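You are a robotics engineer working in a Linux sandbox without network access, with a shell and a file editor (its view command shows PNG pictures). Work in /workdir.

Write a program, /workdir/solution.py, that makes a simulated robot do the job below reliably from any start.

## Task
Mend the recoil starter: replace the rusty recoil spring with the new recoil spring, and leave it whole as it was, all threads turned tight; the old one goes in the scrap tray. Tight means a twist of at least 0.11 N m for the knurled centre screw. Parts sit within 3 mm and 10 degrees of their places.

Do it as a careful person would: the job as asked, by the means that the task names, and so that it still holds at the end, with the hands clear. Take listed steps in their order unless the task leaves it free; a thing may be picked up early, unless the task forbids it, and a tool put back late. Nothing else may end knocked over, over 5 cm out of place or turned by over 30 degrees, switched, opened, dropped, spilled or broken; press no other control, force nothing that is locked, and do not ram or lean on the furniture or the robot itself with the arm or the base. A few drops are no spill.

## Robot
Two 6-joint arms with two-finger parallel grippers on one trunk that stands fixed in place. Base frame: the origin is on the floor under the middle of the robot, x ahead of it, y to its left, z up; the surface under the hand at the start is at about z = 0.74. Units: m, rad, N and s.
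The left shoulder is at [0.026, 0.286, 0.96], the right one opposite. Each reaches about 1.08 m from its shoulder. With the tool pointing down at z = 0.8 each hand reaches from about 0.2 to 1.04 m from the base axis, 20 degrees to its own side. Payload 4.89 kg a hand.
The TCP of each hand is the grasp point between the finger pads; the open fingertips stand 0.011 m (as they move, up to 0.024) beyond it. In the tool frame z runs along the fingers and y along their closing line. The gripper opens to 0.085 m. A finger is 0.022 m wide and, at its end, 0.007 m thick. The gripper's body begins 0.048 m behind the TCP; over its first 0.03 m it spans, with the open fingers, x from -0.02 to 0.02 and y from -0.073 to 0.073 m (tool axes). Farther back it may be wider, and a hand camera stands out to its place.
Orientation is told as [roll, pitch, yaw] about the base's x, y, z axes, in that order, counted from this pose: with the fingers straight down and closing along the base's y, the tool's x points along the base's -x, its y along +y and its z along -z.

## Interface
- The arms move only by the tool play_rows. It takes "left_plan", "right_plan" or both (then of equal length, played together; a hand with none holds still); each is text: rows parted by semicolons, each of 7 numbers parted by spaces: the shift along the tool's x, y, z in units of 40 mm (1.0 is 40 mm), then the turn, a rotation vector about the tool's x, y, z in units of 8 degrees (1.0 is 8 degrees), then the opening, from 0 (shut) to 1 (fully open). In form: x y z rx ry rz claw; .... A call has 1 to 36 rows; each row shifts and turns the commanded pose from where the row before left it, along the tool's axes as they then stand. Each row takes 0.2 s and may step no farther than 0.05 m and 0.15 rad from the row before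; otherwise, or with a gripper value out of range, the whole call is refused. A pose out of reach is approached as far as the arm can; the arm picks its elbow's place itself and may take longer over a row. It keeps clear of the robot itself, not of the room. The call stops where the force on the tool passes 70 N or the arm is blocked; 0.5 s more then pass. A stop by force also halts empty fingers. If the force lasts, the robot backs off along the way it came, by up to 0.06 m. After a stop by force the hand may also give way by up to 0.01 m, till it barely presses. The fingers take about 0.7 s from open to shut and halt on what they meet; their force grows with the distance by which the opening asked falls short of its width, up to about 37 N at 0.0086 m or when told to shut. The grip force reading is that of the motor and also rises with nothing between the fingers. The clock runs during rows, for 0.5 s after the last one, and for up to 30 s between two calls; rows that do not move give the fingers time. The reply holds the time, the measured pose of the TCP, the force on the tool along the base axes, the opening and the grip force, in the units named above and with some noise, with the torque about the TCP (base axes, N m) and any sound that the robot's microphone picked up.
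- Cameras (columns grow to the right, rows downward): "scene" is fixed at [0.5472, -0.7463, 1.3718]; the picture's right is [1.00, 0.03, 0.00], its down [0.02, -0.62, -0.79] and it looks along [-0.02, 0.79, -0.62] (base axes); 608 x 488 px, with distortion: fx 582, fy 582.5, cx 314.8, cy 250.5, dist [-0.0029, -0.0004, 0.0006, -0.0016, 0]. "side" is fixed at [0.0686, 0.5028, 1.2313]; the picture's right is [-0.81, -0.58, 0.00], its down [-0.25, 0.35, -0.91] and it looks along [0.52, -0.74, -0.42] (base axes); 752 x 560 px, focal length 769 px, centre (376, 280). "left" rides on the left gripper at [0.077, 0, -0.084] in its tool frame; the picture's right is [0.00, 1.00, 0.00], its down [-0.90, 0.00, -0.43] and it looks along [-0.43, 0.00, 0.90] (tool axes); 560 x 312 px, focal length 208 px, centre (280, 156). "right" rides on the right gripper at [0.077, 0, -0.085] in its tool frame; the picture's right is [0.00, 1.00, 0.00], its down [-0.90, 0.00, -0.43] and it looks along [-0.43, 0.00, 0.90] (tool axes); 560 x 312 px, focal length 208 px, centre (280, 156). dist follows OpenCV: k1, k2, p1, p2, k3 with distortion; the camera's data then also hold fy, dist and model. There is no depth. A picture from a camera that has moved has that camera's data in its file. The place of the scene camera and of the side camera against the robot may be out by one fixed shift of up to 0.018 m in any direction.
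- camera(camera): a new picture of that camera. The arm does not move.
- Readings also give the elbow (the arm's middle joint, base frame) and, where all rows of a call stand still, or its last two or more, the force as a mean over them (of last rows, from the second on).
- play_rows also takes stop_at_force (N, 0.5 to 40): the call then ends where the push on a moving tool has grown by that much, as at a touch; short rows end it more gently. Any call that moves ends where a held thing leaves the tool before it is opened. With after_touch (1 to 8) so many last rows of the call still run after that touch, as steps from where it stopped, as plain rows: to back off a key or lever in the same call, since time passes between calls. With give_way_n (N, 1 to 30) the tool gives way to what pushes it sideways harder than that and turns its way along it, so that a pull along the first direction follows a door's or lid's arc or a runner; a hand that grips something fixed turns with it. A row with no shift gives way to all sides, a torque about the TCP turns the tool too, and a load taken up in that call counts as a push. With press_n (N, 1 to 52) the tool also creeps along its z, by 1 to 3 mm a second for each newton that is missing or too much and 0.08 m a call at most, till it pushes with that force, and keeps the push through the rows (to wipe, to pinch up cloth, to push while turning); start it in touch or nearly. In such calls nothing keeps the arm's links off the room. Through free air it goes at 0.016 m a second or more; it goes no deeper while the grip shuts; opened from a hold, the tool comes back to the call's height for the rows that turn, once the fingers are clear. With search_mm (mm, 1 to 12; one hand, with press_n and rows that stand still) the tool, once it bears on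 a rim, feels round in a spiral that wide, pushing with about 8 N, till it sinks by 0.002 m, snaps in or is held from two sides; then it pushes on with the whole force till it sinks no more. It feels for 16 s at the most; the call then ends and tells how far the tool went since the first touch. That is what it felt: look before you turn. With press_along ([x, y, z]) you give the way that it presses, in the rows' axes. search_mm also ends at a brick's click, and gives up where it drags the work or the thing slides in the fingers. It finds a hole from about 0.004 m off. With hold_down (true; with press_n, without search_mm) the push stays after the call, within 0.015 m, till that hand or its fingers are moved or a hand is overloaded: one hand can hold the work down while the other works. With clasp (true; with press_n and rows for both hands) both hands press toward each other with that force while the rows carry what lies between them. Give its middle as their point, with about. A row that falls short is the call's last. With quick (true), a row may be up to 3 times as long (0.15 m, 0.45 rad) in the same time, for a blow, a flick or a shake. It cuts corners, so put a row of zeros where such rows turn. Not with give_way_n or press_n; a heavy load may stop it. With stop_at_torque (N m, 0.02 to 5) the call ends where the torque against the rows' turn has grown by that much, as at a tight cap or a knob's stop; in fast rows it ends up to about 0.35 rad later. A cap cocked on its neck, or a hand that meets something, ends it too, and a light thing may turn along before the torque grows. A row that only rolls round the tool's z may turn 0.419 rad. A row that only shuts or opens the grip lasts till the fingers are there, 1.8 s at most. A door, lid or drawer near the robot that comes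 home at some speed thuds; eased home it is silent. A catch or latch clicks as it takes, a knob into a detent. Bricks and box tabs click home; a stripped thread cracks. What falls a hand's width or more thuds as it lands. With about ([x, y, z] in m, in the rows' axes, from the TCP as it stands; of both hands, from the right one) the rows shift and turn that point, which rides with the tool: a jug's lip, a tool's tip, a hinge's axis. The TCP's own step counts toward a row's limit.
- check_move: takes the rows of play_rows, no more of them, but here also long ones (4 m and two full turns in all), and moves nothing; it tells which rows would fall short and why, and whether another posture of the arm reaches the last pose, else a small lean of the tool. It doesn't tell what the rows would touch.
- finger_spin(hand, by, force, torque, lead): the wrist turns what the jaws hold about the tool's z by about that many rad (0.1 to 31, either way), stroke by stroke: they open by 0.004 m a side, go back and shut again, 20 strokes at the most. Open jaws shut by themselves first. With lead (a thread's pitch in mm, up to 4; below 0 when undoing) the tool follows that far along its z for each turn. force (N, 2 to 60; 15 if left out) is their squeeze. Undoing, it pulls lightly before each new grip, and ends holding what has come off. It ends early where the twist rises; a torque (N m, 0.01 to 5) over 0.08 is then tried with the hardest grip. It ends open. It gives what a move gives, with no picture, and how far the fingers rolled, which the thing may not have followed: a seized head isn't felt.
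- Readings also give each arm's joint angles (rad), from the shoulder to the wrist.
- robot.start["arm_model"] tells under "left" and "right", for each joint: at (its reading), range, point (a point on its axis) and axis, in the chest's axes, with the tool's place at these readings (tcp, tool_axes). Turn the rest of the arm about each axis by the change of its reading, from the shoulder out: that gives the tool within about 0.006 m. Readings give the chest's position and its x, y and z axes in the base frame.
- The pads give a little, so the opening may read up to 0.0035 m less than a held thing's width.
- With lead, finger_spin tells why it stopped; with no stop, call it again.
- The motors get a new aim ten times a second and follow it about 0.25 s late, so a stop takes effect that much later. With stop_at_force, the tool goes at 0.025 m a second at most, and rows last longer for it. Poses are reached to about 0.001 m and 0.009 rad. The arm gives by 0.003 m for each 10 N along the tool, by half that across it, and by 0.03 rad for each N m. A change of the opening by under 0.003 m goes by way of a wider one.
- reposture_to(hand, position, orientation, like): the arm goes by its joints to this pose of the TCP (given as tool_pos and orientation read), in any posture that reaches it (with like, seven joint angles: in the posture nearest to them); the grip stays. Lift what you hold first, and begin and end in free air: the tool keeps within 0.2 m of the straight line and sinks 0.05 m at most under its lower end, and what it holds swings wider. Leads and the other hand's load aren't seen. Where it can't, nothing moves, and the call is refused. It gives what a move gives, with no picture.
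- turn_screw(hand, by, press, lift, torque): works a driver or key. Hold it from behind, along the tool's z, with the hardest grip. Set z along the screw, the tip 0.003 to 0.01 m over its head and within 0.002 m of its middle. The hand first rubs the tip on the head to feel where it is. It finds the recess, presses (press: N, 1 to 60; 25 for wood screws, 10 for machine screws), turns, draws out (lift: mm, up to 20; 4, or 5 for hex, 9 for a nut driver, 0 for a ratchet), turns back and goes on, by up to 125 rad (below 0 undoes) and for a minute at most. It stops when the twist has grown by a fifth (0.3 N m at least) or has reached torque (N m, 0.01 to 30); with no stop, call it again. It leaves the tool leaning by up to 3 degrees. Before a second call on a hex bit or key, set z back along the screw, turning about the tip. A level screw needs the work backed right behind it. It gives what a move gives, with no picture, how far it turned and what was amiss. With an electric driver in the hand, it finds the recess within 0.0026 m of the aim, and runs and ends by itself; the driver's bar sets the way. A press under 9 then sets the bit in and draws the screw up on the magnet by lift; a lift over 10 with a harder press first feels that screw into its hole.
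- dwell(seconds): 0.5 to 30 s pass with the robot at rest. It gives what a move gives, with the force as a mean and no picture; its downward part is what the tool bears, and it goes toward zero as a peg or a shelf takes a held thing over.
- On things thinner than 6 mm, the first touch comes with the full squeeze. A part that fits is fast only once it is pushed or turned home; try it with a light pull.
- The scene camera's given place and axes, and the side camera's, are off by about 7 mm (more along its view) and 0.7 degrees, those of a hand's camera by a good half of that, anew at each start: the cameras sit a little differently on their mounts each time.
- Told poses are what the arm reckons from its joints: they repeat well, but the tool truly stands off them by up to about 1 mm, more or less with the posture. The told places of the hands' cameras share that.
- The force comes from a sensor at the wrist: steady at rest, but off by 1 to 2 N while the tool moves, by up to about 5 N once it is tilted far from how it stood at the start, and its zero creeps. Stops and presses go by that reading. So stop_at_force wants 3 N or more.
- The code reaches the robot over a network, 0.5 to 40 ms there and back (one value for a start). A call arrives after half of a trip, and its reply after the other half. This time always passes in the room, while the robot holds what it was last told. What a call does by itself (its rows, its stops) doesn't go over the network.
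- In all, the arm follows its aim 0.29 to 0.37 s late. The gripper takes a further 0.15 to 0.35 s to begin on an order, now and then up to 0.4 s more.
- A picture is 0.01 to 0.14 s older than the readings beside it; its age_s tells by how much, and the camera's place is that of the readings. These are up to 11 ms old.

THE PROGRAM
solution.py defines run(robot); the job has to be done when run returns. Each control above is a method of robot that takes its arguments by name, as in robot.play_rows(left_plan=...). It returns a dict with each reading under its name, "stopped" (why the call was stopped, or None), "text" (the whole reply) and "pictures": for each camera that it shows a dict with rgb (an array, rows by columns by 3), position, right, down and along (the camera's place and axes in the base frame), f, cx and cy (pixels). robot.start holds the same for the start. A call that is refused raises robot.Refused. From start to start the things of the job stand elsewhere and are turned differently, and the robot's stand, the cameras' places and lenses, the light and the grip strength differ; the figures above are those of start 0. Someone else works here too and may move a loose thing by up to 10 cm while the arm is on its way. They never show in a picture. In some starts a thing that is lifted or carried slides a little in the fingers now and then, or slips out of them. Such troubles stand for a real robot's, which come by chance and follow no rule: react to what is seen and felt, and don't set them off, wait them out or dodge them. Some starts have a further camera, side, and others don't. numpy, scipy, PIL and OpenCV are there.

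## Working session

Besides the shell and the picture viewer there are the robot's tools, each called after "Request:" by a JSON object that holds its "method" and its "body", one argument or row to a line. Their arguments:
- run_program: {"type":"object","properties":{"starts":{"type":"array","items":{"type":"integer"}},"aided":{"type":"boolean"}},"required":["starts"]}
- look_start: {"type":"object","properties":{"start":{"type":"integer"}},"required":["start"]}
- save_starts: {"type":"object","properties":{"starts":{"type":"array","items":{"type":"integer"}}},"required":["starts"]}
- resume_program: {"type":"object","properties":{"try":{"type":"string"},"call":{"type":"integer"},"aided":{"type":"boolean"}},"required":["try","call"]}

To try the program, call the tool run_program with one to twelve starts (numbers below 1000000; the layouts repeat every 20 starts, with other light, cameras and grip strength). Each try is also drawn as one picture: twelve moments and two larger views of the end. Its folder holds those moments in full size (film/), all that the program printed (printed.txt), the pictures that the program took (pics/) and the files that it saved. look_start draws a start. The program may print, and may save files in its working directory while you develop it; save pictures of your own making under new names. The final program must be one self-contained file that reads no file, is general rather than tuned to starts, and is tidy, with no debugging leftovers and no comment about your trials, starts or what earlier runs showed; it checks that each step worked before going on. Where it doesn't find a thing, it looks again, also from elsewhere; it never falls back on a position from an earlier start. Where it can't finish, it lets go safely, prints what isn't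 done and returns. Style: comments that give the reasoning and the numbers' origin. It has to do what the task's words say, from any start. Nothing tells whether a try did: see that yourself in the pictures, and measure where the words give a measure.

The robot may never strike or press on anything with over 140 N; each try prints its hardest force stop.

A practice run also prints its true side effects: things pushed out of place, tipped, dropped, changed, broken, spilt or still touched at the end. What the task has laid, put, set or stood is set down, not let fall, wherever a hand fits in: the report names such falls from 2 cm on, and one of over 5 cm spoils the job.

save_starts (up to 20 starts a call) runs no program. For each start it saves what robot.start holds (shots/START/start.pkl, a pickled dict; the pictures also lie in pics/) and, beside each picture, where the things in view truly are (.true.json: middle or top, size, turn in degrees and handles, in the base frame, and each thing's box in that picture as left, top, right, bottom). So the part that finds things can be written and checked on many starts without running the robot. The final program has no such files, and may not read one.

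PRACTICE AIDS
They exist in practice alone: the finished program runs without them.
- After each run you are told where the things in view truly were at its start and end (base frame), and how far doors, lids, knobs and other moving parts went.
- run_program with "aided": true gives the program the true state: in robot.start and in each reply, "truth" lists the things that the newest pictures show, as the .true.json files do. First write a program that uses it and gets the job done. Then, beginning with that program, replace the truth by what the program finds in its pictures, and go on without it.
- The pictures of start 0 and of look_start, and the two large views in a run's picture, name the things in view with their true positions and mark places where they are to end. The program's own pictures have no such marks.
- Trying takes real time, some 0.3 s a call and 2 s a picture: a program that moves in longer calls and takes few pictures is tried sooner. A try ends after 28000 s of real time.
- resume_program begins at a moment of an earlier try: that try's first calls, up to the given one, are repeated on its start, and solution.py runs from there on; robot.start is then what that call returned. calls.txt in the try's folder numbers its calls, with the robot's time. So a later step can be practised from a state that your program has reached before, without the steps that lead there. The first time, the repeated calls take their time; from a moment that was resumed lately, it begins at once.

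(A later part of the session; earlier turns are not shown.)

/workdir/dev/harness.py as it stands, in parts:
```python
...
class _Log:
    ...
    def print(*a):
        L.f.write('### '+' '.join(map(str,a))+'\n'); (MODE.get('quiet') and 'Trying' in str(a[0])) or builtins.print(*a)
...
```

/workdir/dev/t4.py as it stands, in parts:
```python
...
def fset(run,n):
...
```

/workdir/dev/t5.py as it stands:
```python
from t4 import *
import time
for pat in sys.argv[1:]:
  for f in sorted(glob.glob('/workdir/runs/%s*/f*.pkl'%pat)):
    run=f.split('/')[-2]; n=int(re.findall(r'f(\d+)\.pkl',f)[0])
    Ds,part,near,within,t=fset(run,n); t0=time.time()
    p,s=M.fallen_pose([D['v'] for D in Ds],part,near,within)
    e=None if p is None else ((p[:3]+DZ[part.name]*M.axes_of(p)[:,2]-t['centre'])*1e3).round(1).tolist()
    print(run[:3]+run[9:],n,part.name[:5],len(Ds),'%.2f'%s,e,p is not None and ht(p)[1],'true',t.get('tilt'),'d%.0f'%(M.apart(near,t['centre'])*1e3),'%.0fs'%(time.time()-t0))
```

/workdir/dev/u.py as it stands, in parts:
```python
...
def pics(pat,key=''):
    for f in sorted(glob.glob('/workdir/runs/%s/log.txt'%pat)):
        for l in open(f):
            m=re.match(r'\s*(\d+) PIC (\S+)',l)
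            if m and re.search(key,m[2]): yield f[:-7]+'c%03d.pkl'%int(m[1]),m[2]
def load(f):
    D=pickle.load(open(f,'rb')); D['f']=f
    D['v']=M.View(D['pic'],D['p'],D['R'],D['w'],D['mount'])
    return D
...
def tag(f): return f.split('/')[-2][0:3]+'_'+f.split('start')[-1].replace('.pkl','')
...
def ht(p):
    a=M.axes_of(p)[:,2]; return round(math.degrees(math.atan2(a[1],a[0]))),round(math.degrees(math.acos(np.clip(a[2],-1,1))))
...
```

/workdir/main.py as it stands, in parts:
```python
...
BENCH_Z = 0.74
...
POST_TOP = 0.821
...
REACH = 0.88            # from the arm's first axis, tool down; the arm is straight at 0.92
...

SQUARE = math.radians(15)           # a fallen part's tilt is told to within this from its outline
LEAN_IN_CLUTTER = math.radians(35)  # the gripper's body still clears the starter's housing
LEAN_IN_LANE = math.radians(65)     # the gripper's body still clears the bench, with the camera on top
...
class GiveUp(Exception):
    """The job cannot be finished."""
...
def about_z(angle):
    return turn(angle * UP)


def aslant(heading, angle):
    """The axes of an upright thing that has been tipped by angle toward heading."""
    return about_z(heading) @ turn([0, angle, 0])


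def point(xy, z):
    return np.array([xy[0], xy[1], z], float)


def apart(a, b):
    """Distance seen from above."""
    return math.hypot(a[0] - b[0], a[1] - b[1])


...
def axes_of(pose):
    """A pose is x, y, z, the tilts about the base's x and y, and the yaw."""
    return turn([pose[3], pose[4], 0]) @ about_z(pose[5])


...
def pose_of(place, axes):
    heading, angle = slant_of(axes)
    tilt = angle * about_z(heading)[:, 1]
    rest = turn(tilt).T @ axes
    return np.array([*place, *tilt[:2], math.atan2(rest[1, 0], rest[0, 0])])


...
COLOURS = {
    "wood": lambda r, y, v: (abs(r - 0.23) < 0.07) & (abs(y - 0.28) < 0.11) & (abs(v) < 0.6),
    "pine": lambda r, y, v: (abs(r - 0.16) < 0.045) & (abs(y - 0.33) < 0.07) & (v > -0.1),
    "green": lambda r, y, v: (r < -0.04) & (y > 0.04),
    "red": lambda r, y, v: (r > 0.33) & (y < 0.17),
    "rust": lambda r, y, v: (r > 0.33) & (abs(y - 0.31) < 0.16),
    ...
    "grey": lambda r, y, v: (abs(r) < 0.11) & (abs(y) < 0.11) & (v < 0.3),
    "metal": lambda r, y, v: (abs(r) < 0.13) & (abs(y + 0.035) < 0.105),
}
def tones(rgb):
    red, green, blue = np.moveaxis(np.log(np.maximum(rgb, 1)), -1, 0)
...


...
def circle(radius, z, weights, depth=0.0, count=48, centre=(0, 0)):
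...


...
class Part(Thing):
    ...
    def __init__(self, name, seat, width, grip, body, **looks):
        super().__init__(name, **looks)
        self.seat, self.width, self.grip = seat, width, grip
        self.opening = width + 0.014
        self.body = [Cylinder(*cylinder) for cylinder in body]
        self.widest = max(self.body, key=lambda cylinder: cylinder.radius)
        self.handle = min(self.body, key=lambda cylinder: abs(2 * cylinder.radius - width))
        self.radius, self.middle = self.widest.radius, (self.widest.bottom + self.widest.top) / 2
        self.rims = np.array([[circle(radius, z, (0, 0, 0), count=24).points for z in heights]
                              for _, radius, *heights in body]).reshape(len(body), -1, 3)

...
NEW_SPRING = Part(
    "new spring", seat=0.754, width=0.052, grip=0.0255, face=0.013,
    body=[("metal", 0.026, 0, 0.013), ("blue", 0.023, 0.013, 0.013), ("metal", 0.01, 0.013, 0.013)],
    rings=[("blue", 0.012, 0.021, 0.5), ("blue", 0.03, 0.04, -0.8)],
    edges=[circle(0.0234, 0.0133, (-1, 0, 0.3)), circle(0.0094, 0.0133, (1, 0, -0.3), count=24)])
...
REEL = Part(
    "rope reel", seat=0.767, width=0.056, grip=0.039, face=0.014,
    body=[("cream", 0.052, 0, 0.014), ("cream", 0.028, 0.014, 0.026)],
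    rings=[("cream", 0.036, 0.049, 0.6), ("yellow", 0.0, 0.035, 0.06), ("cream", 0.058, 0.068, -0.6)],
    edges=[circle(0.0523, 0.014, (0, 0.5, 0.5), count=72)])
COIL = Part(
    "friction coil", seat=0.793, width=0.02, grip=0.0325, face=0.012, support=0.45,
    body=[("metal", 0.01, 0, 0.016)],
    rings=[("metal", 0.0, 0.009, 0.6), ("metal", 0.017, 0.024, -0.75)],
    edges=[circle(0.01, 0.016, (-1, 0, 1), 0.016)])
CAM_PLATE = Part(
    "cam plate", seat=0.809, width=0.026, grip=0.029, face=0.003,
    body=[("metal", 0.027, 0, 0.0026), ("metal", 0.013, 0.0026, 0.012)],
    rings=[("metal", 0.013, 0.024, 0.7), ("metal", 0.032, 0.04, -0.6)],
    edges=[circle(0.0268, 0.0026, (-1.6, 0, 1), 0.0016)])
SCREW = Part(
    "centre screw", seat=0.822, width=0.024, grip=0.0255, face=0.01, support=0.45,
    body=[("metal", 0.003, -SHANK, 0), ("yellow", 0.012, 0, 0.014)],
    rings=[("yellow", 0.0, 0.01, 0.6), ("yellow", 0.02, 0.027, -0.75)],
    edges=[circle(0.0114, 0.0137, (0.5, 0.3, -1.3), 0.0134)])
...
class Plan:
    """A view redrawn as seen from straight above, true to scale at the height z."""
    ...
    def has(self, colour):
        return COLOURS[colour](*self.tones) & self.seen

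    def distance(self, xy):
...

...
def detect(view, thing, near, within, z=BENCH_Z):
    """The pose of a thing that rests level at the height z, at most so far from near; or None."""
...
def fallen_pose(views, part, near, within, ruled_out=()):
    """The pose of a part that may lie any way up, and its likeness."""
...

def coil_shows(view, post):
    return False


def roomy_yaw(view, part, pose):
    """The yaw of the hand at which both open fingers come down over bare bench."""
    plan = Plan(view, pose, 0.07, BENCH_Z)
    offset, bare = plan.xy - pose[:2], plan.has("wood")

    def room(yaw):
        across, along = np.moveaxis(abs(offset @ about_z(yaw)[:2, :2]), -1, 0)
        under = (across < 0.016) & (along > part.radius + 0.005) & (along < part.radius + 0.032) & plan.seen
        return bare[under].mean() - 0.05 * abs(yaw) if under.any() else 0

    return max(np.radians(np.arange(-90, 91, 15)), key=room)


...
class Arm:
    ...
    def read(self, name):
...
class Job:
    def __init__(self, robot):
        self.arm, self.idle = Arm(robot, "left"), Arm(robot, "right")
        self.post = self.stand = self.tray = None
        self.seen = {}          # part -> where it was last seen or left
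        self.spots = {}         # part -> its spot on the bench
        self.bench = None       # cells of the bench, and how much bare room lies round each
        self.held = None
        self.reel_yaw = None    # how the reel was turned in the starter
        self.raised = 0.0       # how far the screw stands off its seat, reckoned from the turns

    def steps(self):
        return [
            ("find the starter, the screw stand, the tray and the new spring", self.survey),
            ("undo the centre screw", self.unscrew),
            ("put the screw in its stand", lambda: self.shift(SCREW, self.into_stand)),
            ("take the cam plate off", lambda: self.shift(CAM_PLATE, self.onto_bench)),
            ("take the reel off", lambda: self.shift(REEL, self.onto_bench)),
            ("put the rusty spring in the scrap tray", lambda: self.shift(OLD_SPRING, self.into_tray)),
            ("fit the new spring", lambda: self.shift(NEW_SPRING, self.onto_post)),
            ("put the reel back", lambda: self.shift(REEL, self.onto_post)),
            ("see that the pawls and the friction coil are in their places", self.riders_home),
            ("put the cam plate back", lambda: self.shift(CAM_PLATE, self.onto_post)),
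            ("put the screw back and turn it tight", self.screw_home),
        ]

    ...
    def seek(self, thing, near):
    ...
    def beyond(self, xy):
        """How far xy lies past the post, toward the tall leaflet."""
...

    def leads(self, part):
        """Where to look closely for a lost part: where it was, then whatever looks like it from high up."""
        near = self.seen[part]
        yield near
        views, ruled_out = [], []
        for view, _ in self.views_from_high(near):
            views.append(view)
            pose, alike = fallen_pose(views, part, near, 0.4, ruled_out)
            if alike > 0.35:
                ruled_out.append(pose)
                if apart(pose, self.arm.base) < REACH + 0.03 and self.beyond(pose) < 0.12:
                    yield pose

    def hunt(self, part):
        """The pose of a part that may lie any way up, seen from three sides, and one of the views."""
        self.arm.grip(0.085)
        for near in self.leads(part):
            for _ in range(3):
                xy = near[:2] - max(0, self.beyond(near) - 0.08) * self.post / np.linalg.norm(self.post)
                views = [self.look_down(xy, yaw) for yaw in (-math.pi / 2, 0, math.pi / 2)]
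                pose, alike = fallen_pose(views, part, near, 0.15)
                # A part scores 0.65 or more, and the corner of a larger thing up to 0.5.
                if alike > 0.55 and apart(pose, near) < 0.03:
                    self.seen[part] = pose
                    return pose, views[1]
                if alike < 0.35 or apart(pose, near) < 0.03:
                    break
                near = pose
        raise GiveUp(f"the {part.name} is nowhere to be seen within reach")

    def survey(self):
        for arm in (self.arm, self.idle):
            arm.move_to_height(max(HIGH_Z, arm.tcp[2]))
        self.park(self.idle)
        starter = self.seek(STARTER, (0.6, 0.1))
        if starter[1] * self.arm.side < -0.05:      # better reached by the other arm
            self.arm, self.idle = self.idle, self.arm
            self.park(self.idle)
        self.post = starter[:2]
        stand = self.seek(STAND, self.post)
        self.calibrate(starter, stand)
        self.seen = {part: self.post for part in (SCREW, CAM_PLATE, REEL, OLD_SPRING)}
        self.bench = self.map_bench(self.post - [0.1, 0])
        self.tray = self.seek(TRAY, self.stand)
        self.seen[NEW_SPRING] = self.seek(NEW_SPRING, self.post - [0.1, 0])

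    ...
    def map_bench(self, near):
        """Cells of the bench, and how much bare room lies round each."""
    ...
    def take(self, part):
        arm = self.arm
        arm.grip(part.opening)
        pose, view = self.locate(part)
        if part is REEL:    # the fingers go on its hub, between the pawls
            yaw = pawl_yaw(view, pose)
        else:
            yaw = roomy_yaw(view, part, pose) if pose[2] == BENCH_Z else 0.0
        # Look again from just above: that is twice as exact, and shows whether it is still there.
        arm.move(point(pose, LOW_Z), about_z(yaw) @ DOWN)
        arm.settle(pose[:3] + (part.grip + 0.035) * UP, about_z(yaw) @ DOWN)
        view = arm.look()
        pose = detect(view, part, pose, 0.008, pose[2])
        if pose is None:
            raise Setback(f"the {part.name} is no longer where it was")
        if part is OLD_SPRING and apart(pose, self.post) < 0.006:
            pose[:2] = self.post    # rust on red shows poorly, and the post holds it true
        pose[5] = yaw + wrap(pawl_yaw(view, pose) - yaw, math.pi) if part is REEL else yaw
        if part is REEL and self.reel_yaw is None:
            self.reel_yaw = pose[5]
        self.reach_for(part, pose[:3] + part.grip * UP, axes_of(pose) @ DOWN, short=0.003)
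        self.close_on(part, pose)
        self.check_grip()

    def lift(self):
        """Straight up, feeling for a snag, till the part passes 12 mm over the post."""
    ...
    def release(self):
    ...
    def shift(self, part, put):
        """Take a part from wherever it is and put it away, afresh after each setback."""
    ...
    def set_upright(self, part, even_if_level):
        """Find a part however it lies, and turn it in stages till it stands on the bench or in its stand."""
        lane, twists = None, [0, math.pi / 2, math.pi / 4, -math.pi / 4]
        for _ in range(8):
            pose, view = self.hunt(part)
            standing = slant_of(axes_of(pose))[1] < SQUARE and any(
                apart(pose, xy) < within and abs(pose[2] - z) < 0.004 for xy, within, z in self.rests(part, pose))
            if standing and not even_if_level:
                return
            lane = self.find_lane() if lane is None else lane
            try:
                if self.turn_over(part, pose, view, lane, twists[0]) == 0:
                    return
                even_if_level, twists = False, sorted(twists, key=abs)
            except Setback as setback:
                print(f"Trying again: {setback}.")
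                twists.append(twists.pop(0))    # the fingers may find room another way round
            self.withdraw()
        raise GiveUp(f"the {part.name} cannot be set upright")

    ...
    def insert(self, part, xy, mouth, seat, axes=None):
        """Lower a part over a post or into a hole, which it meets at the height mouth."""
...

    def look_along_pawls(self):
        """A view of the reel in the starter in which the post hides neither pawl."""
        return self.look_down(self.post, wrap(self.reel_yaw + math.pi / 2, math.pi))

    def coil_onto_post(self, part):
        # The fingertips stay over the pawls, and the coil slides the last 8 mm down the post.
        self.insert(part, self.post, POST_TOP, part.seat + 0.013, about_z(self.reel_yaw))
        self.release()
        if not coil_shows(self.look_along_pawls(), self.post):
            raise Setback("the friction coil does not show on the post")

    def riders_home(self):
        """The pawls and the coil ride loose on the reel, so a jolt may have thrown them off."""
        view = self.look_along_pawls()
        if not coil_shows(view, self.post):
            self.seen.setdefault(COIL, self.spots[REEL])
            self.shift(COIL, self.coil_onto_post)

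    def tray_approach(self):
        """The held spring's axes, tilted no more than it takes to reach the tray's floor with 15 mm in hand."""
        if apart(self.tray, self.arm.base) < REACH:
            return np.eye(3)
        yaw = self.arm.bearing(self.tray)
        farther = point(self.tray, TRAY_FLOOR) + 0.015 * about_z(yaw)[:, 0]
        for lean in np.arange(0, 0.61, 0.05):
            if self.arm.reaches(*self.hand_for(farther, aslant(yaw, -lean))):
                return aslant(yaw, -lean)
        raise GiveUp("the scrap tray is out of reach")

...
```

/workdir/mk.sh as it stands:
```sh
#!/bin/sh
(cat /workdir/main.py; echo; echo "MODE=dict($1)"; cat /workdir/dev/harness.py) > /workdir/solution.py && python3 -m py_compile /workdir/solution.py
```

```bash
cd /workdir/dev; cat > t10.py <<'E'
from u import *
R={}
for f in pickle.load(open('coilviews.pkl','rb')):
    D=load(f); v=D['v']
    if D['p'][2]<0.8: continue
    p=M.detect(v,M.REEL,D['p'],0.008)
    for h,r in ((0.044,0.006),(0.046,0.005),(0.046,0.006),(0.048,0.005)):
      for thr in (0,0.1):
        P=M.Plan(v,p,r,p[2]+h,0.0005)
        R.setdefault((h,r,thr),[]).append(((P.tones[2]<thr)&~P.has('yellow'))[P.distance(p)<r].mean())
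for k,x in R.items(): print(k,np.round(x[:4],2),np.round(sorted(x[4:])[:5],2))
E
python3 t10.py; python3 t5.py 029 030 031 032 2>&1 | grep -v 'start3 ' | awk '$4==3' | cut -c1-110 | grep -v '032_*t3' | head -70
```

```text
(0.044, 0.006, 0) [0.1  0.11 0.1  0.09] [0.35 0.42 0.43 0.48 0.48]
(0.044, 0.006, 0.1) [0.15 0.14 0.15 0.13] [0.4  0.52 0.55 0.56 0.57]
(0.046, 0.005, 0) [0.03 0.04 0.04 0.03] [0.17 0.26 0.27 0.27 0.29]
(0.046, 0.005, 0.1) [0.07 0.06 0.07 0.06] [0.22 0.38 0.39 0.4  0.43]
(0.046, 0.006, 0) [0.03 0.05 0.05 0.04] [0.26 0.32 0.33 0.35 0.35]
(0.046, 0.006, 0.1) [0.08 0.07 0.08 0.07] [0.3  0.43 0.45 0.45 0.46]
(0.048, 0.005, 0) [0.02 0.02 0.04 0.02] [0.08 0.13 0.15 0.18 0.18]
(0.048, 0.005, 0.1) [0.08 0.07 0.06 0.05] [0.12 0.25 0.26 0.3  0.3 ]
0290 78 centr 3 0.78 [-0.5, -0.9, -8.5] 15 true 180 d19 1s
0290 98 centr 3 0.75 [-0.2, 1.5, -8.7] 12 true 180 d1 1s
0290 113 centr 3 0.77 [-0.5, 1.7, -8.7] 18 true 180 d0 1s
0290 128 centr 3 0.76 [0.1, 2.8, -8.8] 21 true 180 d0 1s
0290 143 centr 3 0.76 [0.0, 2.5, -8.8] 22 true 180 d0 1s
0290 158 centr 3 0.76 [0.0, 3.0, -8.9] 23 true 180 d0 2s
0290 173 centr 3 0.77 [-0.6, 1.5, -8.7] 16 true 180 d1 2s
0290 188 centr 3 0.76 [1.4, 1.4, -8.7] 18 true 180 d1 1s
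0292 72 centr 3 0.70 [-0.3, 1.5, 0.0] 90 true 90 d53 1s
0292 78 centr 3 0.69 [-1.2, 2.2, 0.0] 84 true 90 d1 1s
0292 102 centr 3 0.68 [-0.6, -0.3, -0.0] 87 true 90 d1 1s
0292 126 centr 3 0.89 [1.2, 0.7, -0.9] 8 true 0 d1 1s
0292 150 centr 3 0.90 [2.1, 1.3, -1.7] 11 true 0 d2 1s
0292 175 centr 3 0.89 [1.9, 0.7, -1.7] 13 true 0 d3 1s
0292 201 centr 3 0.89 [1.0, 0.7, -1.5] 10 true 0 d3 1s
0292 228 centr 3 0.89 [0.6, 0.7, -1.5] 7 true 0 d3 1s
0292 252 centr 3 0.89 [0.9, 0.4, -1.8] 9 true 0 d2 1s
0299 71 centr 3 0.75 [0.4, 1.0, 0.0] 84 true 90 d66 1s
0299 77 centr 3 0.75 [0.2, 0.3, 0.1] 84 true 90 d2 1s
0299 101 centr 3 0.75 [0.5, -0.1, 0.0] 89 true 90 d1 1s
0299 123 centr 3 0.92 [0.1, 0.3, -0.9] 3 true 0 d1 1s
03214 74 centr 3 0.80 [-0.3, 0.8, 1.3] 64 true 51 d69 1s
03214 80 centr 3 0.77 [-0.9, 0.5, 1.2] 64 true 51 d2 1s
03214 424 centr 3 0.72 [0.1, 1.2, 0.0] 83 true 90 d13 1s
03214 448 centr 3 0.66 [0.1, -1.2, 0.0] 83 true 90 d1 1s
03217 78 centr 3 0.75 [-0.7, -5.0, -13.8] 6 true 141 d51 1s
03217 84 centr 3 0.75 [0.7, -2.4, -13.7] 16 true 141 d0 1s
03217 107 centr 3 0.61 [-0.7, 0.0, 1.1] 175 true 180 d14 1s
03217 127 centr 3 0.80 [-0.7, 0.4, 1.0] 61 true 51 d18 1s
03217 467 centr 3 0.73 [-0.9, 0.8, 0.1] 91 true 90 d55 1s
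03217 473 centr 3 0.70 [-1.0, 1.9, 0.0] 83 true 90 d1 1s
03217 498 centr 3 0.61 [-0.8, -0.4, 0.1] 90 true 90 d8 1s
0323 73 centr 3 0.46 [412.1, 313.3, 725.9] 104 true 90 d442 1s
0323 79 centr 3 0.00 None False true 90 d527 0s
0323 87 centr 3 0.00 None False true 90 d442 0s
0323 96 centr 3 0.00 None False true 90 d841 0s
0323 106 centr 3 0.28 [670.1, 351.3, 743.0] 40 true 90 d883 1s
0323 112 centr 3 0.17 [659.5, 132.0, 699.6] 140 true 90 d730 1s
0323 125 centr 3 0.55 [416.4, 322.0, 721.0] 132 true 90 d442 1s
0323 131 centr 3 0.00 None False true 90 d527 0s
0323 139 centr 3 0.00 None False true 90 d442 0s
0323 148 centr 3 0.00 None False true 90 d848 0s
0323 158 centr 3 0.00 None False true 90 d861 0s
0323 168 centr 3 0.00 None False true 90 d848 0s
0323 178 centr 3 0.00 None False true 90 d858 0s
0323 185 centr 3 0.56 [416.3, 321.0, 722.0] 131 true 90 d442 1s
0323 191 centr 3 0.00 None False true 90 d525 0s
0323 199 centr 3 0.00 None False true 90 d442 0s
0323 208 centr 3 0.00 None False true 90 d851 0s
0323 218 centr 3 0.00 None False true 90 d854 0s
0323 228 centr 3 0.00 None False true 90 d852 0s
0323 238 centr 3 0.00 None False true 90 d855 0s
0323 245 centr 3 0.53 [415.6, 320.5, 720.9] 117 true 90 d442 1s
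0323 251 centr 3 0.20 [399.6, 161.9, 692.5] 51 true 90 d516 1s
0323 259 centr 3 0.00 None False true 90 d442 0s
0323 268 centr 3 0.00 None False true 90 d848 0s
0323 278 centr 3 0.00 None False true 90 d861 0s
0323 288 centr 3 0.00 None False true 90 d839 0s
0323 299 centr 3 0.55 [415.9, 322.3, 720.3] 125 true 90 d442 1s
0323 305 centr 3 0.00 None False true 90 d527 0s
0323 313 centr 3 0.00 None False true 90 d442 1s
0323 322 centr 3 0.00 None False true 90 d849 0s
0323 332 centr 3 0.00 None False true 90 d851 0s
0323 342 centr 3 0.00 None False true 90 d858 0s
0323 352 centr 3 0.00 None False true 90 d876 0s
0323 359 centr 3 0.56 [416.1, 321.7, 720.5] 129 true 90 d442 1s
0323 365 centr 3 0.00 None False true 90 d526 0s
0323 373 centr 3 0.00 None False true 90 d442 0s
0323 382 centr 3 0.00 None False true 90 d848 0s
0323 392 centr 3 0.00 None False true 90 d859 0s
```

```bash
cd /workdir; python3 - <<'E'
s=open('main.py').read()
def rep(a,b):
    global s
    assert s.count(a)==1,(s.count(a),a)
    s=s.replace(a,b)
rep('''    "metal": lambda r, y, v: (abs(r) < 0.13) & (abs(y + 0.035) < 0.105),''','''    "steel": lambda r, y, v: (abs(r) < 0.13) & (abs(y + 0.035) < 0.105),
    "shiny": lambda r, y, v: (abs(r) < 0.13) & (abs(y) < 0.14),     # takes on some of the colour round it''')
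rep('''rings=[("metal", 0.013, 0.024, 0.7), ("metal", 0.032, 0.04, -0.6)],''','''rings=[("steel", 0.013, 0.024, 0.7), ("steel", 0.032, 0.04, -0.6)],''')
rep('''body=[("metal", 0.027, 0, 0.0026), ("metal", 0.013, 0.0026, 0.012)],''','''body=[("steel", 0.027, 0, 0.0026), ("steel", 0.013, 0.0026, 0.012)],''')
s=s.replace('"metal"','"shiny"')
open('main.py','w').write(s)
E
cd dev; python3 t4.py 032_start17:498 032_start17:107
```

```text
032_start17:498 0.6482035928143712 (array([0.337, 0.121, 0.752]), (-92, 90)) [0.338, 0.12, 0.752]
032_start17:107 0.6412966878083157 (array([0.331, 0.267, 0.755]), (-57, 177)) [0.332, 0.266, 0.753]
```

View /workdir/m.png

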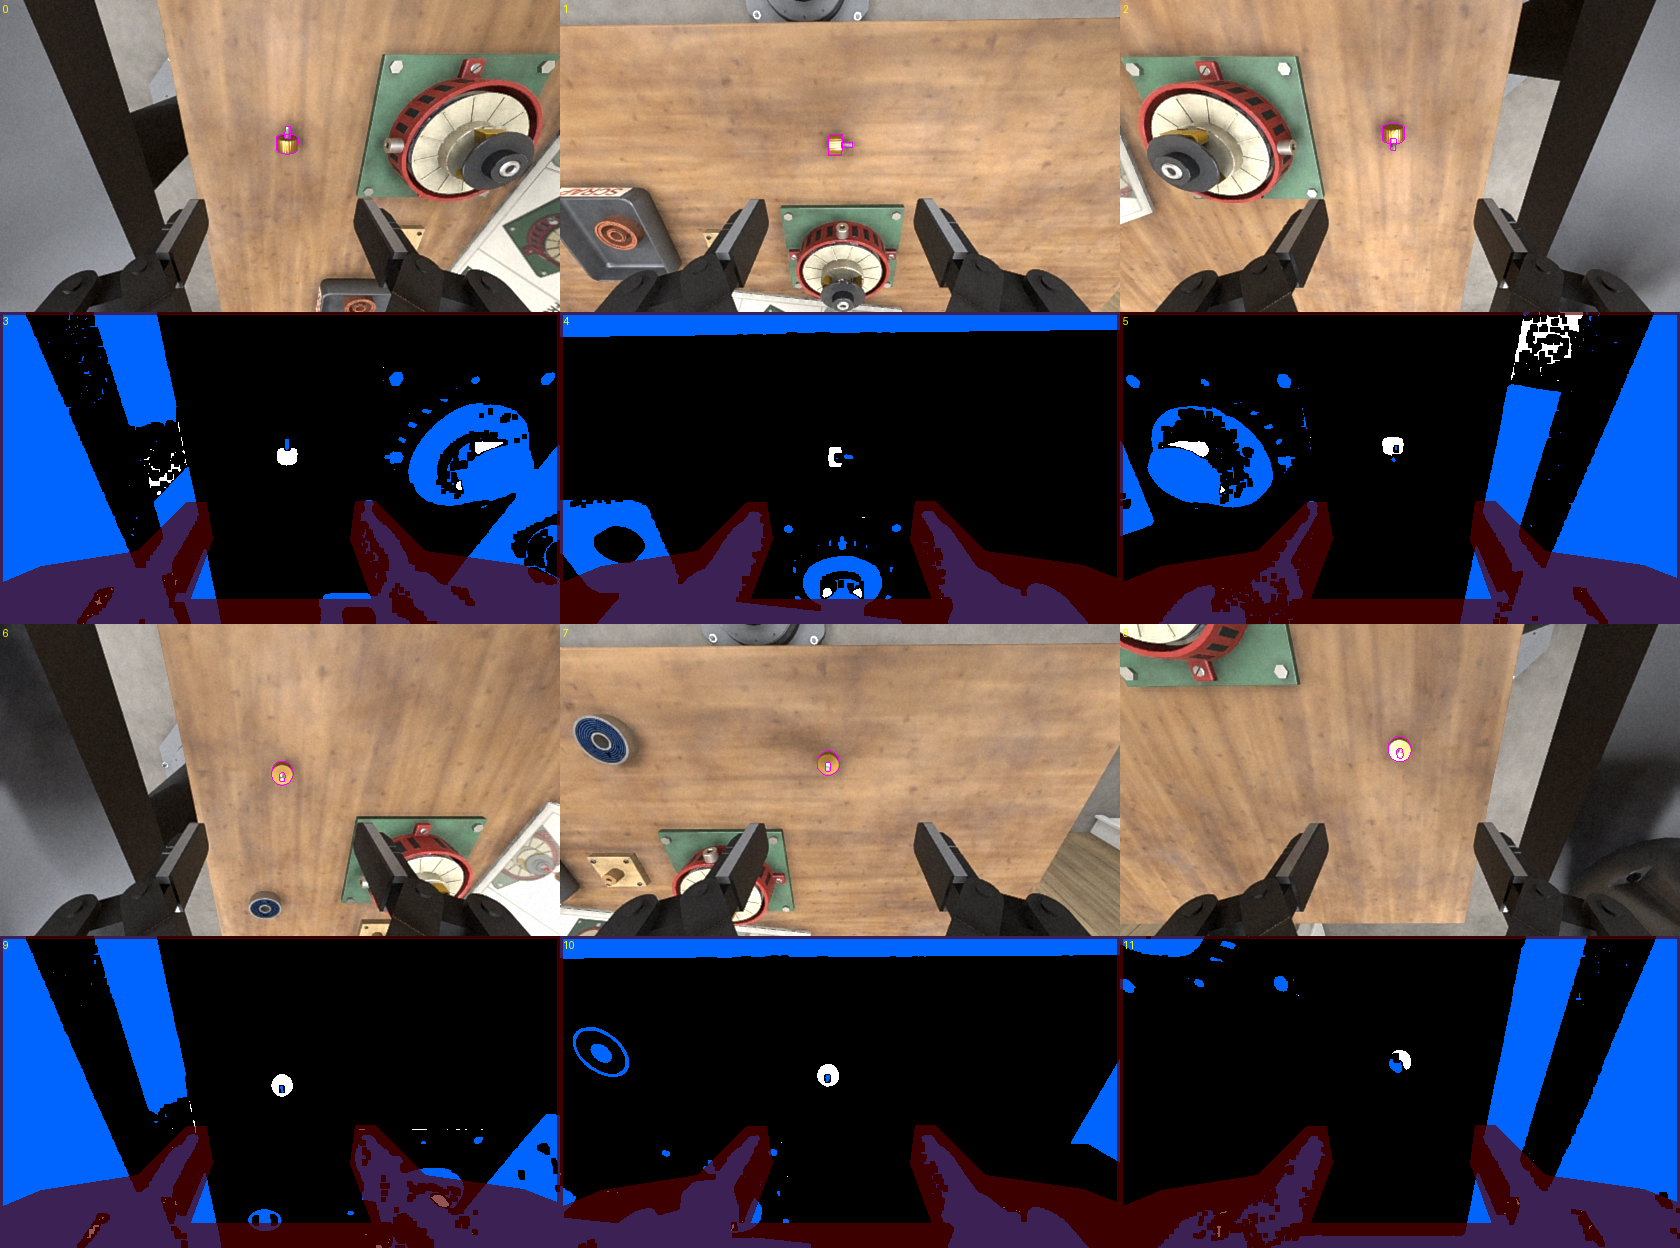

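```bash
cd /workdir; python3 - <<'E'
s=open('main.py').read()
def rep(a,b):
    global s
    assert s.count(a)==1,(s.count(a),a)
    s=s.replace(a,b)
rep('''    "pine": lambda''','''    "not wood": lambda r, y, v: ~COLOURS["wood"](r, y, v),
    "dark": lambda r, y, v: (v < 0.1) & ~COLOURS["yellow"](r, y, v),
    "pine": lambda''')
rep('''    body=[("shiny", 0.01, 0, 0.016)],
    rings=[("shiny", 0.0, 0.009, 0.6), ("shiny", 0.017, 0.024, -0.75)],
    edges=[circle(0.01, 0.016, (-1, 0, 1), 0.016)])''','''    body=[("not wood", 0.01, 0, 0.016)],
    rings=[("not wood", 0.0, 0.01, 0.5), ("wood", 0.02, 0.027, 0.6)],
    edges=[circle(0.0098, 0.0153, (0, 0, 1), count=24), circle(0.0076, 0.0153, (0, 0, -1), count=24)])''')
rep('''face=0.012, support=0.45,
    body=[("not wood"''','''face=0.014,
    body=[("not wood"''')
rep('''SQUARE = math.radians(15)           # a fallen part's tilt is told to within this from its outline
''','')
rep('''        self.rims = np.array''','''        self.square = 0.003 / self.radius   # a tilt that moves its rim by under 3 mm does not show in its outline
        self.rims = np.array''')
s=s.replace('< SQUARE','< part.square')
rep('''def coil_shows(view, post):
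    return False
''','''def riders(view, reel):
    """Whether both pawls, 0.018 from its middle, are on a reel that is off the post; and whether the coil is."""
    plan = Plan(view, reel, 0.025, reel[2] + 0.04, cell=0.001)
    across, along = np.moveaxis((plan.xy - reel[:2]) @ about_z(reel[5])[:2, :2], -1, 0)
    pawls = [plan.has("yellow")[(abs(across - side) < 0.004) & (abs(along) < 0.012)].mean() for side in (-0.018, 0.018)]
    # Sighted from the side, the coil's dark mouth covers 0.4 or more of this spot; the bare hub leaves 0.15 dark.
    plan = Plan(view, reel, 0.006, reel[2] + 0.044, cell=0.0005)
    return min(pawls) > 0.35, plan.has("dark")[plan.distance(reel) < 0.006].mean() > 0.27


def coil_pose(views, rough):
    """The coil is about as long as wide, so its outline does not tell how it lies. But on its side it shows
    stripes across its axis: the slopes of the brightness then agree in their direction."""
    middle = rough[:3] + COIL.middle * axes_of(rough)[:, 2]
    slopes = np.array([np.gradient(Plan(view, middle, 0.007, BENCH_Z + 0.017, cell=0.0005).tones[2]) for view in views])
    doubled = (slopes[:, 0] + 1j * slopes[:, 1]) ** 2
    coil_pose.q = abs(doubled.sum()) / abs(doubled).sum()
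    if abs(doubled.sum()) < 0.4 * abs(doubled).sum():
        return pose_of(point(middle, BENCH_Z), np.eye(3))
    axes = aslant(np.angle(doubled.sum()) / 2, math.pi / 2)
    return pose_of(point(middle, BENCH_Z + COIL.radius) - COIL.middle * axes[:, 2], axes)
''')
rep('''                # A part scores 0.65 or more, and the corner of a larger thing up to 0.5.
                if alike > 0.55 and apart(pose, near) < 0.03:
                    self.seen[part] = pose
                    return pose, views[1]
                if alike < 0.35 or apart(pose, near) < 0.03:
                    break
                near = pose
''','''                if alike < 0.35 or not self.may_lie(part, pose):
                    break
                if apart(pose, near) < 0.03:
                    if alike < 0.55:    # a part scores over 0.6, and the corner of a larger thing up to 0.5
                        break
                    self.seen[part] = coil_pose(views, pose) if part is COIL else pose
                    return self.seen[part], views[1]
                near = pose
''')
rep('''                if apart(pose, self.arm.base) < REACH + 0.03 and self.beyond(pose) < 0.12:
                    yield pose
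''','''                if self.may_lie(part, pose):
                    yield pose
''')
rep('''    def leads(self, part):''','''    def may_lie(self, part, pose):
        """Whether a find is worth following: in reach, short of the leaflet, and not a pawl under the cam plate."""
        pawl = part is SCREW and apart(pose, self.post) < 0.03 and pose[2] < CAM_PLATE.seat
        in_tray = apart(pose, self.tray) < 0.1
        return in_tray or not pawl and apart(pose, self.arm.base) < REACH + 0.03 and self.beyond(pose) < 0.12

    def leads(self, part):''')
a=s.index('    def look_along_pawls(self):'); b=s.index('    def tray_approach(self):')
s=s[:a]+'''    def coil_onto_post(self, part):
        # The fingertips stay over the pawls, and the coil slides the last 8 mm down the post.
        self.insert(part, self.post, POST_TOP, part.seat + 0.013, about_z(self.reel_yaw))
        self.release()

    def coil_home(self):
        """The coil rides loose on the reel, so a jolt may have thrown it off."""
        if not self.coil_rides:
            self.seen.setdefault(COIL, self.spots[REEL])
            self.shift(COIL, self.coil_onto_post)

'''+s[b:]
rep('''            ("see that the pawls and the friction coil are in their places", self.riders_home),''','''            ("see that the friction coil is on the post", self.coil_home),''')
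rep('''        self.raised = 0.0 ''','''        self.coil_rides = True  # whether the coil was on the reel when that was last taken
        self.raised = 0.0 ''')
rep('''            self.reel_yaw = pose[5]
''','''            self.reel_yaw = pose[5]
        if part is REEL and pose[2] == BENCH_Z:
            pawls_ride, self.coil_rides = riders(view, pose)
            if not pawls_ride:
                raise GiveUp("a pawl has come off the rope reel")
''')
open('main.py','w').write(s)
E
cd dev; cat > t11.py <<'E'
from t4 import *
# coil: re-fit the stored searches, and the upright detection in single views
for pat in sys.argv[1:]:
  for f in sorted(glob.glob('/workdir/runs/%s*/f*.pkl'%pat)):
    run=f.split('/')[-2]; n=int(re.findall(r'f(\d+)\.pkl',f)[0])
    if pickle.load(open(f,'rb'))[0]!='friction coil' or n>480: continue
    Ds,part,near,within,t=fset(run,n); V=[D['v'] for D in Ds]
    p,s=M.fallen_pose(V,part,near,within)
    if p is None: print(run[:3]+run[9:],n,len(Ds),within,None); continue
    q=M.coil_pose(V,p)
    e=((q[:3]+0.008*M.axes_of(q)[:,2]-t['centre'])*1e3).round(1).tolist()
    print(run[:3]+run[9:],n,len(Ds),within,'%.2f'%s,e,ht(q),'q%.2f'%M.coil_pose.q,'true',t.get('tilt'),'d%.0f'%(M.apart(near,t['centre'])*1e3))
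E
python3 t11.py 033
```

```text
0330 189 3 0.15 0.46 [317.8, 178.3, 2.0] (77, 90) q0.81 true 0 d320
0330 193 1 0.4 None
0330 195 2 0.4 0.49 [203.6, -63.0, 0.0] (0, 0) q0.38 true 0 d320
0330 202 3 0.15 0.59 [222.7, -81.3, 0.0] (0, 0) q0.36 true 0 d286
0330 208 3 0.15 0.41 [361.8, -22.6, 2.0] (-13, 90) q0.65 true 0 d425
0330 214 3 0.15 0.60 [228.1, -80.9, 2.0] (2, 90) q0.66 true 0 d369
0330 217 3 0.4 0.56 [203.7, -63.2, 2.0] (0, 90) q0.97 true 0 d320
0330 224 3 0.15 0.44 [317.4, 178.9, 2.0] (79, 90) q0.81 true 0 d317
0330 230 3 0.15 0.75 [71.4, 122.4, 2.0] (-1, 90) q0.98 true 0 d345
0330 233 4 0.4 0.46 [150.8, 278.9, 2.0] (14, 90) q0.76 true 0 d320
0330 235 5 0.4 0.43 [207.2, -64.1, 0.0] (0, 0) q0.37 true 0 d320
0330 242 3 0.15 0.55 [189.4, 270.8, 2.0] (-41, 90) q0.78 true 0 d359
0330 248 3 0.15 0.46 [239.7, -143.7, 2.0] (57, 90) q0.46 true 0 d361
0330 254 3 0.15 0.45 [366.3, -40.9, 2.0] (90, 90) q0.97 true 0 d418
0330 257 6 0.4 0.91 [-0.2, 2.2, 2.0] (1, 90) q0.92 true 0 d320
0330 259 7 0.4 0.91 [-0.2, 2.2, 2.0] (1, 90) q0.92 true 0 d320
0330 266 3 0.15 0.00 [94.3, 732.2, 2.0] (-3, 90) q0.43 true 0 d581
0334 188 3 0.15 0.69 [-0.4, 0.7, 0.0] (0, 0) q0.08 true 180 d72
0334 194 3 0.15 0.88 [-1.0, 0.6, 0.0] (0, 0) q0.30 true 180 d64
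0334 200 3 0.15 0.32 [-71.1, 206.2, 2.0] (0, 90) q0.93 true 180 d163
0334 204 1 0.4 None
0334 206 2 0.4 0.95 [-0.9, -0.2, 0.0] (0, 0) q0.08 true 180 d72
0334 213 3 0.15 0.86 [-1.0, 0.4, 0.0] (0, 0) q0.10 true 180 d2
0334 219 3 0.15 0.39 [224.9, -16.2, 0.0] (0, 0) q0.20 true 180 d174
0334 225 3 0.15 0.87 [-1.1, -0.8, 0.0] (0, 0) q0.23 true 180 d51
0334 228 3 0.4 0.95 [-0.9, -0.2, 0.0] (0, 0) q0.08 true 180 d72
0334 235 3 0.15 0.86 [0.6, 4.5, 0.0] (0, 0) q0.32 true 180 d184
0334 241 3 0.15 0.46 [21.2, 243.9, 2.0] (1, 90) q1.00 true 180 d331
0334 247 3 0.15 0.49 [101.9, 199.6, 0.0] (0, 0) q0.29 true 180 d366
0334 250 4 0.4 0.78 [-1.0, -0.1, 0.0] (0, 0) q0.06 true 180 d72
0334 252 5 0.4 0.80 [-0.2, 0.2, 0.0] (0, 0) q0.05 true 180 d72
0334 259 3 0.15 0.47 [84.7, 151.9, 2.0] (2, 90) q0.81 true 180 d355
0334 262 6 0.4 0.80 [-0.2, 0.2, 0.0] (0, 0) q0.05 true 180 d72
0334 271 3 0.15 0.38 [-57.8, -246.5, 2.0] (-1, 90) q0.93 true 180 d415
0334 280 3 0.15 0.37 [-59.5, -481.6, 2.0] (0, 90) q0.63 true 180 d371
0334 308 3 0.15 0.64 [-68.5, -333.6, 2.0] (23, 90) q0.97 true 180 d379
0334 317 3 0.15 0.65 [-67.1, -332.6, 2.0] (20, 90) q0.92 true 180 d433
0334 342 3 0.15 0.65 [-68.3, -332.8, 2.0] (22, 90) q0.96 true 180 d426
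0334 367 3 0.15 0.66 [-67.1, -334.8, 2.0] (23, 90) q0.94 true 180 d427
0334 390 3 0.15 0.58 [-57.2, -439.8, 0.0] (0, 0) q0.28 true 180 d438
0334 410 3 0.15 0.00 [-90.0, -483.4, 2.0] (2, 90) q0.96 true 180 d440
0334 419 3 0.15 0.00 [-153.8, -168.2, 2.0] (1, 90) q0.94 true 180 d357
0334 428 3 0.15 0.73 [0.5, -13.6, 2.0] (-82, 90) q0.91 true 180 d225
0334 432 1 0.4 None
0334 435 2 0.4 0.86 [266.1, -644.3, 0.0] (0, 0) q0.04 true 180 d440
0334 444 3 0.15 0.97 [0.0, -9.4, 0.0] (0, 0) q0.12 true 180 d126
0334 453 3 0.15 0.96 [-1.1, -2.9, 0.0] (0, 0) q0.06 true 180 d10
0334 475 3 0.15 0.85 [0.8, 0.7, 0.0] (0, 0) q0.12 true 180 d8
```

```bash
cd /workdir; python3 - <<'E'
s=open('main.py').read()
def rep(a,b):
    global s
    assert s.count(a)==1,(s.count(a),a)
    s=s.replace(a,b)
rep('''                    if alike < 0.55:    # a part scores over 0.6, and the corner of a larger thing up to 0.5
                        break
''','''                    # A part scores over 0.6 and the corner of a larger thing up to 0.5; for the coil,
                    # which has no colour of its own, the figures are 0.85 and 0.65.
                    if alike < (0.75 if part is COIL else 0.55):
                        break
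''')
rep('''            self.seen.setdefault(COIL, self.spots[REEL])
''','')
rep('''        self.bench = self.map_bench(self.post - [0.1, 0])
''','''        self.seen[COIL] = front = self.post - [0.1, 0]      # it is only looked for if it has fallen off the reel
        self.bench = self.map_bench(front)
''')
rep('''self.seek(NEW_SPRING, self.post - [0.1, 0])''','''self.seek(NEW_SPRING, front)''')
rep('''    coil_pose.q = abs(doubled.sum()) / abs(doubled).sum()
''','')
open('main.py','w').write(s)
E
cd dev; cat > t12.py <<'E'
from u import *
for pat in sys.argv[1:]:
  for f,st in pics(pat):
    D=pickle.load(open(f,'rb'))
    t=[t for t in D['truth'] or [] if t['name']=='friction coil']
    if not t or D['p'][2]>0.95: continue
    t=t[0]
    if t['centre'][2]>0.76 or M.apart(t['centre'],D['p'])>0.16: continue
    v=load(f)['v']; c=np.array(t['centre'])
    s=np.gradient(M.Plan(v,c,0.007,0.757,0.0005).tones[2]); d=(s[0]+1j*s[1])**2
    sup=[];F=M.fit
    def fit(*a,**k):
        r=F(*a,**k); sup.append(r[1]); return r
    M.fit=fit; p=M.detect(v,M.COIL,c,0.03); M.fit=F
    print(tag(f),'d%.0f z%.0f tilt'%(M.apart(c,D['p'])*1e3,D['p'][2]*1e3),t['tilt'],'yaw',t['yaw'],'q %.2f head %.0f'%(abs(d.sum())/abs(d).sum(),np.degrees(np.angle(d.sum())/2)),'sup',np.round(sup,2),p is not None and ((p[:2]-c[:2])*1e3).round(1))
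E
python3 t12.py '033*' '025*' | awk 'NR%2==0' | head -50
```

```text
033_0/c105 d123 z880 tilt 0 yaw -66.0 q 0.85 head -1 sup [0.99] [-0.4  0.4]
033_0/c110 d123 z881 tilt 0 yaw -66.0 q 0.85 head -0 sup [0.94] [-0.7  0.3]
033_4/c137 d156 z880 tilt 180 yaw -112.0 q 0.47 head 47 sup [0.92] [-0.9 -0.5]
033_4/c149 d74 z814 tilt 180 yaw -112.0 q 0.16 head -60 sup [0.73] [-0.5 -0.3]
033_4/c158 d73 z814 tilt 180 yaw -112.0 q 0.11 head -66 sup [0.71] [-0.5 -0.6]
033_4/c181 d72 z880 tilt 180 yaw -112.0 q 0.10 head -72 sup [1.] [-0.9 -0.8]
033_4/c186 d72 z880 tilt 180 yaw -112.0 q 0.11 head -73 sup [1.] [-0.9 -0.8]
033_4/c190 d64 z880 tilt 180 yaw -112.0 q 0.58 head -44 sup [0.75] [-0.8 -0. ]
033_4/c194 d64 z880 tilt 180 yaw -112.0 q 0.10 head -14 sup [0.92] [-0.3 -0.2]
033_4/c211 d2 z880 tilt 180 yaw -112.0 q 0.23 head -54 sup [0.94] [-0.8 -0.2]
033_4/c221 d51 z880 tilt 180 yaw -112.0 q 0.17 head -69 sup [1.] [-1.2 -0.4]
033_4/c225 d51 z880 tilt 180 yaw -112.0 q 0.23 head 29 sup [0.94] [-0.6 -0.4]
025_20/c162 d114 z880 tilt 180 yaw -86.0 q 0.08 head -79 sup [1.] [-0.4 -0. ]
025_20/c177 d114 z880 tilt 180 yaw -86.0 q 0.17 head -78 sup [1.] [-0.5 -0.2]
025_20/c191 d114 z880 tilt 180 yaw -86.0 q 0.12 head -82 sup [0.94] [-0.7 -0.3]
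025_20/c206 d115 z880 tilt 180 yaw -86.0 q 0.08 head -71 sup [1.] [-0.4 -0.1]
025_20/c220 d114 z880 tilt 180 yaw -86.0 q 0.11 head -85 sup [0.94] [-0.3 -0.1]
025_20/c235 d115 z880 tilt 180 yaw -86.0 q 0.07 head -81 sup [0.96] [-0.2 -0. ]
025_20/c249 d115 z880 tilt 180 yaw -86.0 q 0.09 head -79 sup [1.] [-0.7 -0.1]
025_20/c264 d115 z880 tilt 180 yaw -86.0 q 0.15 head -80 sup [1.] [-0.5 -0.2]
025_20/c278 d115 z880 tilt 180 yaw -86.0 q 0.16 head -79 sup [1.] [-0.4 -0.2]
025_20/c293 d114 z880 tilt 180 yaw -86.0 q 0.12 head -80 sup [1.] [-0.5 -0.3]
025_20/c307 d115 z879 tilt 180 yaw -86.0 q 0.11 head -84 sup [1.] [-0.7  0. ]
025_20/c322 d115 z880 tilt 180 yaw -86.0 q 0.10 head -87 sup [0.98] [-0.6 -0.2]
025_20/c336 d114 z880 tilt 180 yaw -86.0 q 0.11 head -86 sup [0.96] [-0.5 -0.3]
025_24/c132 d60 z881 tilt 90 yaw -76.0 q 0.15 head 27 sup [0.42] False
025_24/c146 d63 z880 tilt 90 yaw -76.0 q 0.10 head 37 sup [0.21] False
025_24/c161 d62 z880 tilt 90 yaw -76.0 q 0.12 head 35 sup [0.25] False
025_24/c175 d61 z880 tilt 90 yaw -76.0 q 0.13 head 30 sup [0.29] False
025_24/c190 d62 z880 tilt 90 yaw -76.0 q 0.14 head 28 sup [0.29] False
025_24/c204 d61 z880 tilt 90 yaw -76.0 q 0.12 head 33 sup [0.25] False
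025_24/c219 d62 z880 tilt 90 yaw -76.0 q 0.11 head 29 sup [0.25] False
025_24/c233 d62 z880 tilt 90 yaw -76.0 q 0.10 head 40 sup [0.29] False
025_24/c248 d62 z879 tilt 90 yaw -76.0 q 0.14 head 23 sup [0.23] False
025_24/c262 d62 z880 tilt 90 yaw -76.0 q 0.15 head 31 sup [0.25] False
025_24/c277 d62 z880 tilt 90 yaw -76.0 q 0.13 head 33 sup [0.29] False
025_24/c291 d62 z880 tilt 90 yaw -76.0 q 0.12 head 22 sup [0.29] False
025_24/c306 d61 z880 tilt 90 yaw -76.0 q 0.10 head 35 sup [0.23] False
025_24/c320 d62 z880 tilt 90 yaw -76.0 q 0.11 head 39 sup [0.25] False
```

```bash
cd /workdir/dev; cat > t13.py <<'E'
from u import *
for f in ['025_start24/c132','025_start24/c146','025_start24/c130','033_start4/c211']:
    D=load('/workdir/runs/%s.pkl'%f); v=D['v']
    t=[t for t in D['truth'] if t['name']=='friction coil']
    if not t: continue
    c=np.array(t[0]['centre'])
    P=M.Plan(v,c,0.012,0.758,0.0005); w=np.exp(-(P.distance(c)/0.007)**2); V=np.exp(P.tones[2]); V=(V-(V*w).sum()/w.sum())*w
    H=np.radians(np.arange(0,180,3))
    for pitch in (0.003,0.0033,0.0036,0.004,0.0044):
        A=[abs((V*np.exp(2j*np.pi*(P.xy@[np.cos(h),np.sin(h)])/pitch)).sum())/w.sum() for h in H]
        print(f,pitch,'%.3f'%max(A),np.degrees(H[np.argmax(A)]).round(),'median %.3f'%np.median(A))
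E
python3 t13.py
```

```text
025_start24/c132 0.003 0.043 15.0 median 0.002
025_start24/c132 0.0033 0.044 15.0 median 0.003
025_start24/c132 0.0036 0.039 15.0 median 0.003
025_start24/c132 0.004 0.030 15.0 median 0.004
025_start24/c132 0.0044 0.021 12.0 median 0.005
025_start24/c146 0.003 0.042 15.0 median 0.002
025_start24/c146 0.0033 0.042 15.0 median 0.002
025_start24/c146 0.0036 0.037 15.0 median 0.004
025_start24/c146 0.004 0.029 15.0 median 0.005
025_start24/c146 0.0044 0.021 15.0 median 0.005
033_start4/c211 0.003 0.011 108.0 median 0.002
033_start4/c211 0.0033 0.010 105.0 median 0.004
033_start4/c211 0.0036 0.012 177.0 median 0.007
033_start4/c211 0.004 0.018 123.0 median 0.011
033_start4/c211 0.0044 0.019 141.0 median 0.013
```

```bash
cd /workdir; python3 - <<'E'
s=open('main.py').read()
a=s.index('def coil_pose('); b=s.index('def roomy_yaw(')
s=s[:a]+'''def coil_pose(views, rough):
    """The coil is about as long as it is wide, so its outline does not tell how it lies. Standing, it
    shows a bright ring; on its side it shows its turns as stripes, 3.2 mm apart along its axis."""
    middle = rough[:3] + COIL.middle * axes_of(rough)[:, 2]
    standing = detect(views[1], COIL, middle, 0.01)
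    if standing is not None:
        return standing
    plans = [Plan(view, middle, 0.014, BENCH_Z + 0.018, cell=0.0005) for view in views]

    def stripes(axes):
        wave = np.exp(2j * math.pi * (plans[0].xy @ axes[:2, 2]) / 0.0032 - (plans[0].distance(middle) / 0.007) ** 2)
        return sum(abs((wave * plan.tones[2]).sum()) for plan in plans)

    axes = max((aslant(heading, math.pi / 2) for heading in np.arange(0, math.pi, 0.05)), key=stripes)
    return pose_of(point(middle, BENCH_Z + COIL.radius) - COIL.middle * axes[:, 2], axes)


'''+s[b:]
open('main.py','w').write(s)
E
./mk.sh "drop=('rope reel','friction coil'),tops=('onto_bench','coil_home'),phases=(0,1,0),quiet=1,steps=[0,1,2,3,4,7,8,9]"
```

```text
(no output)
```

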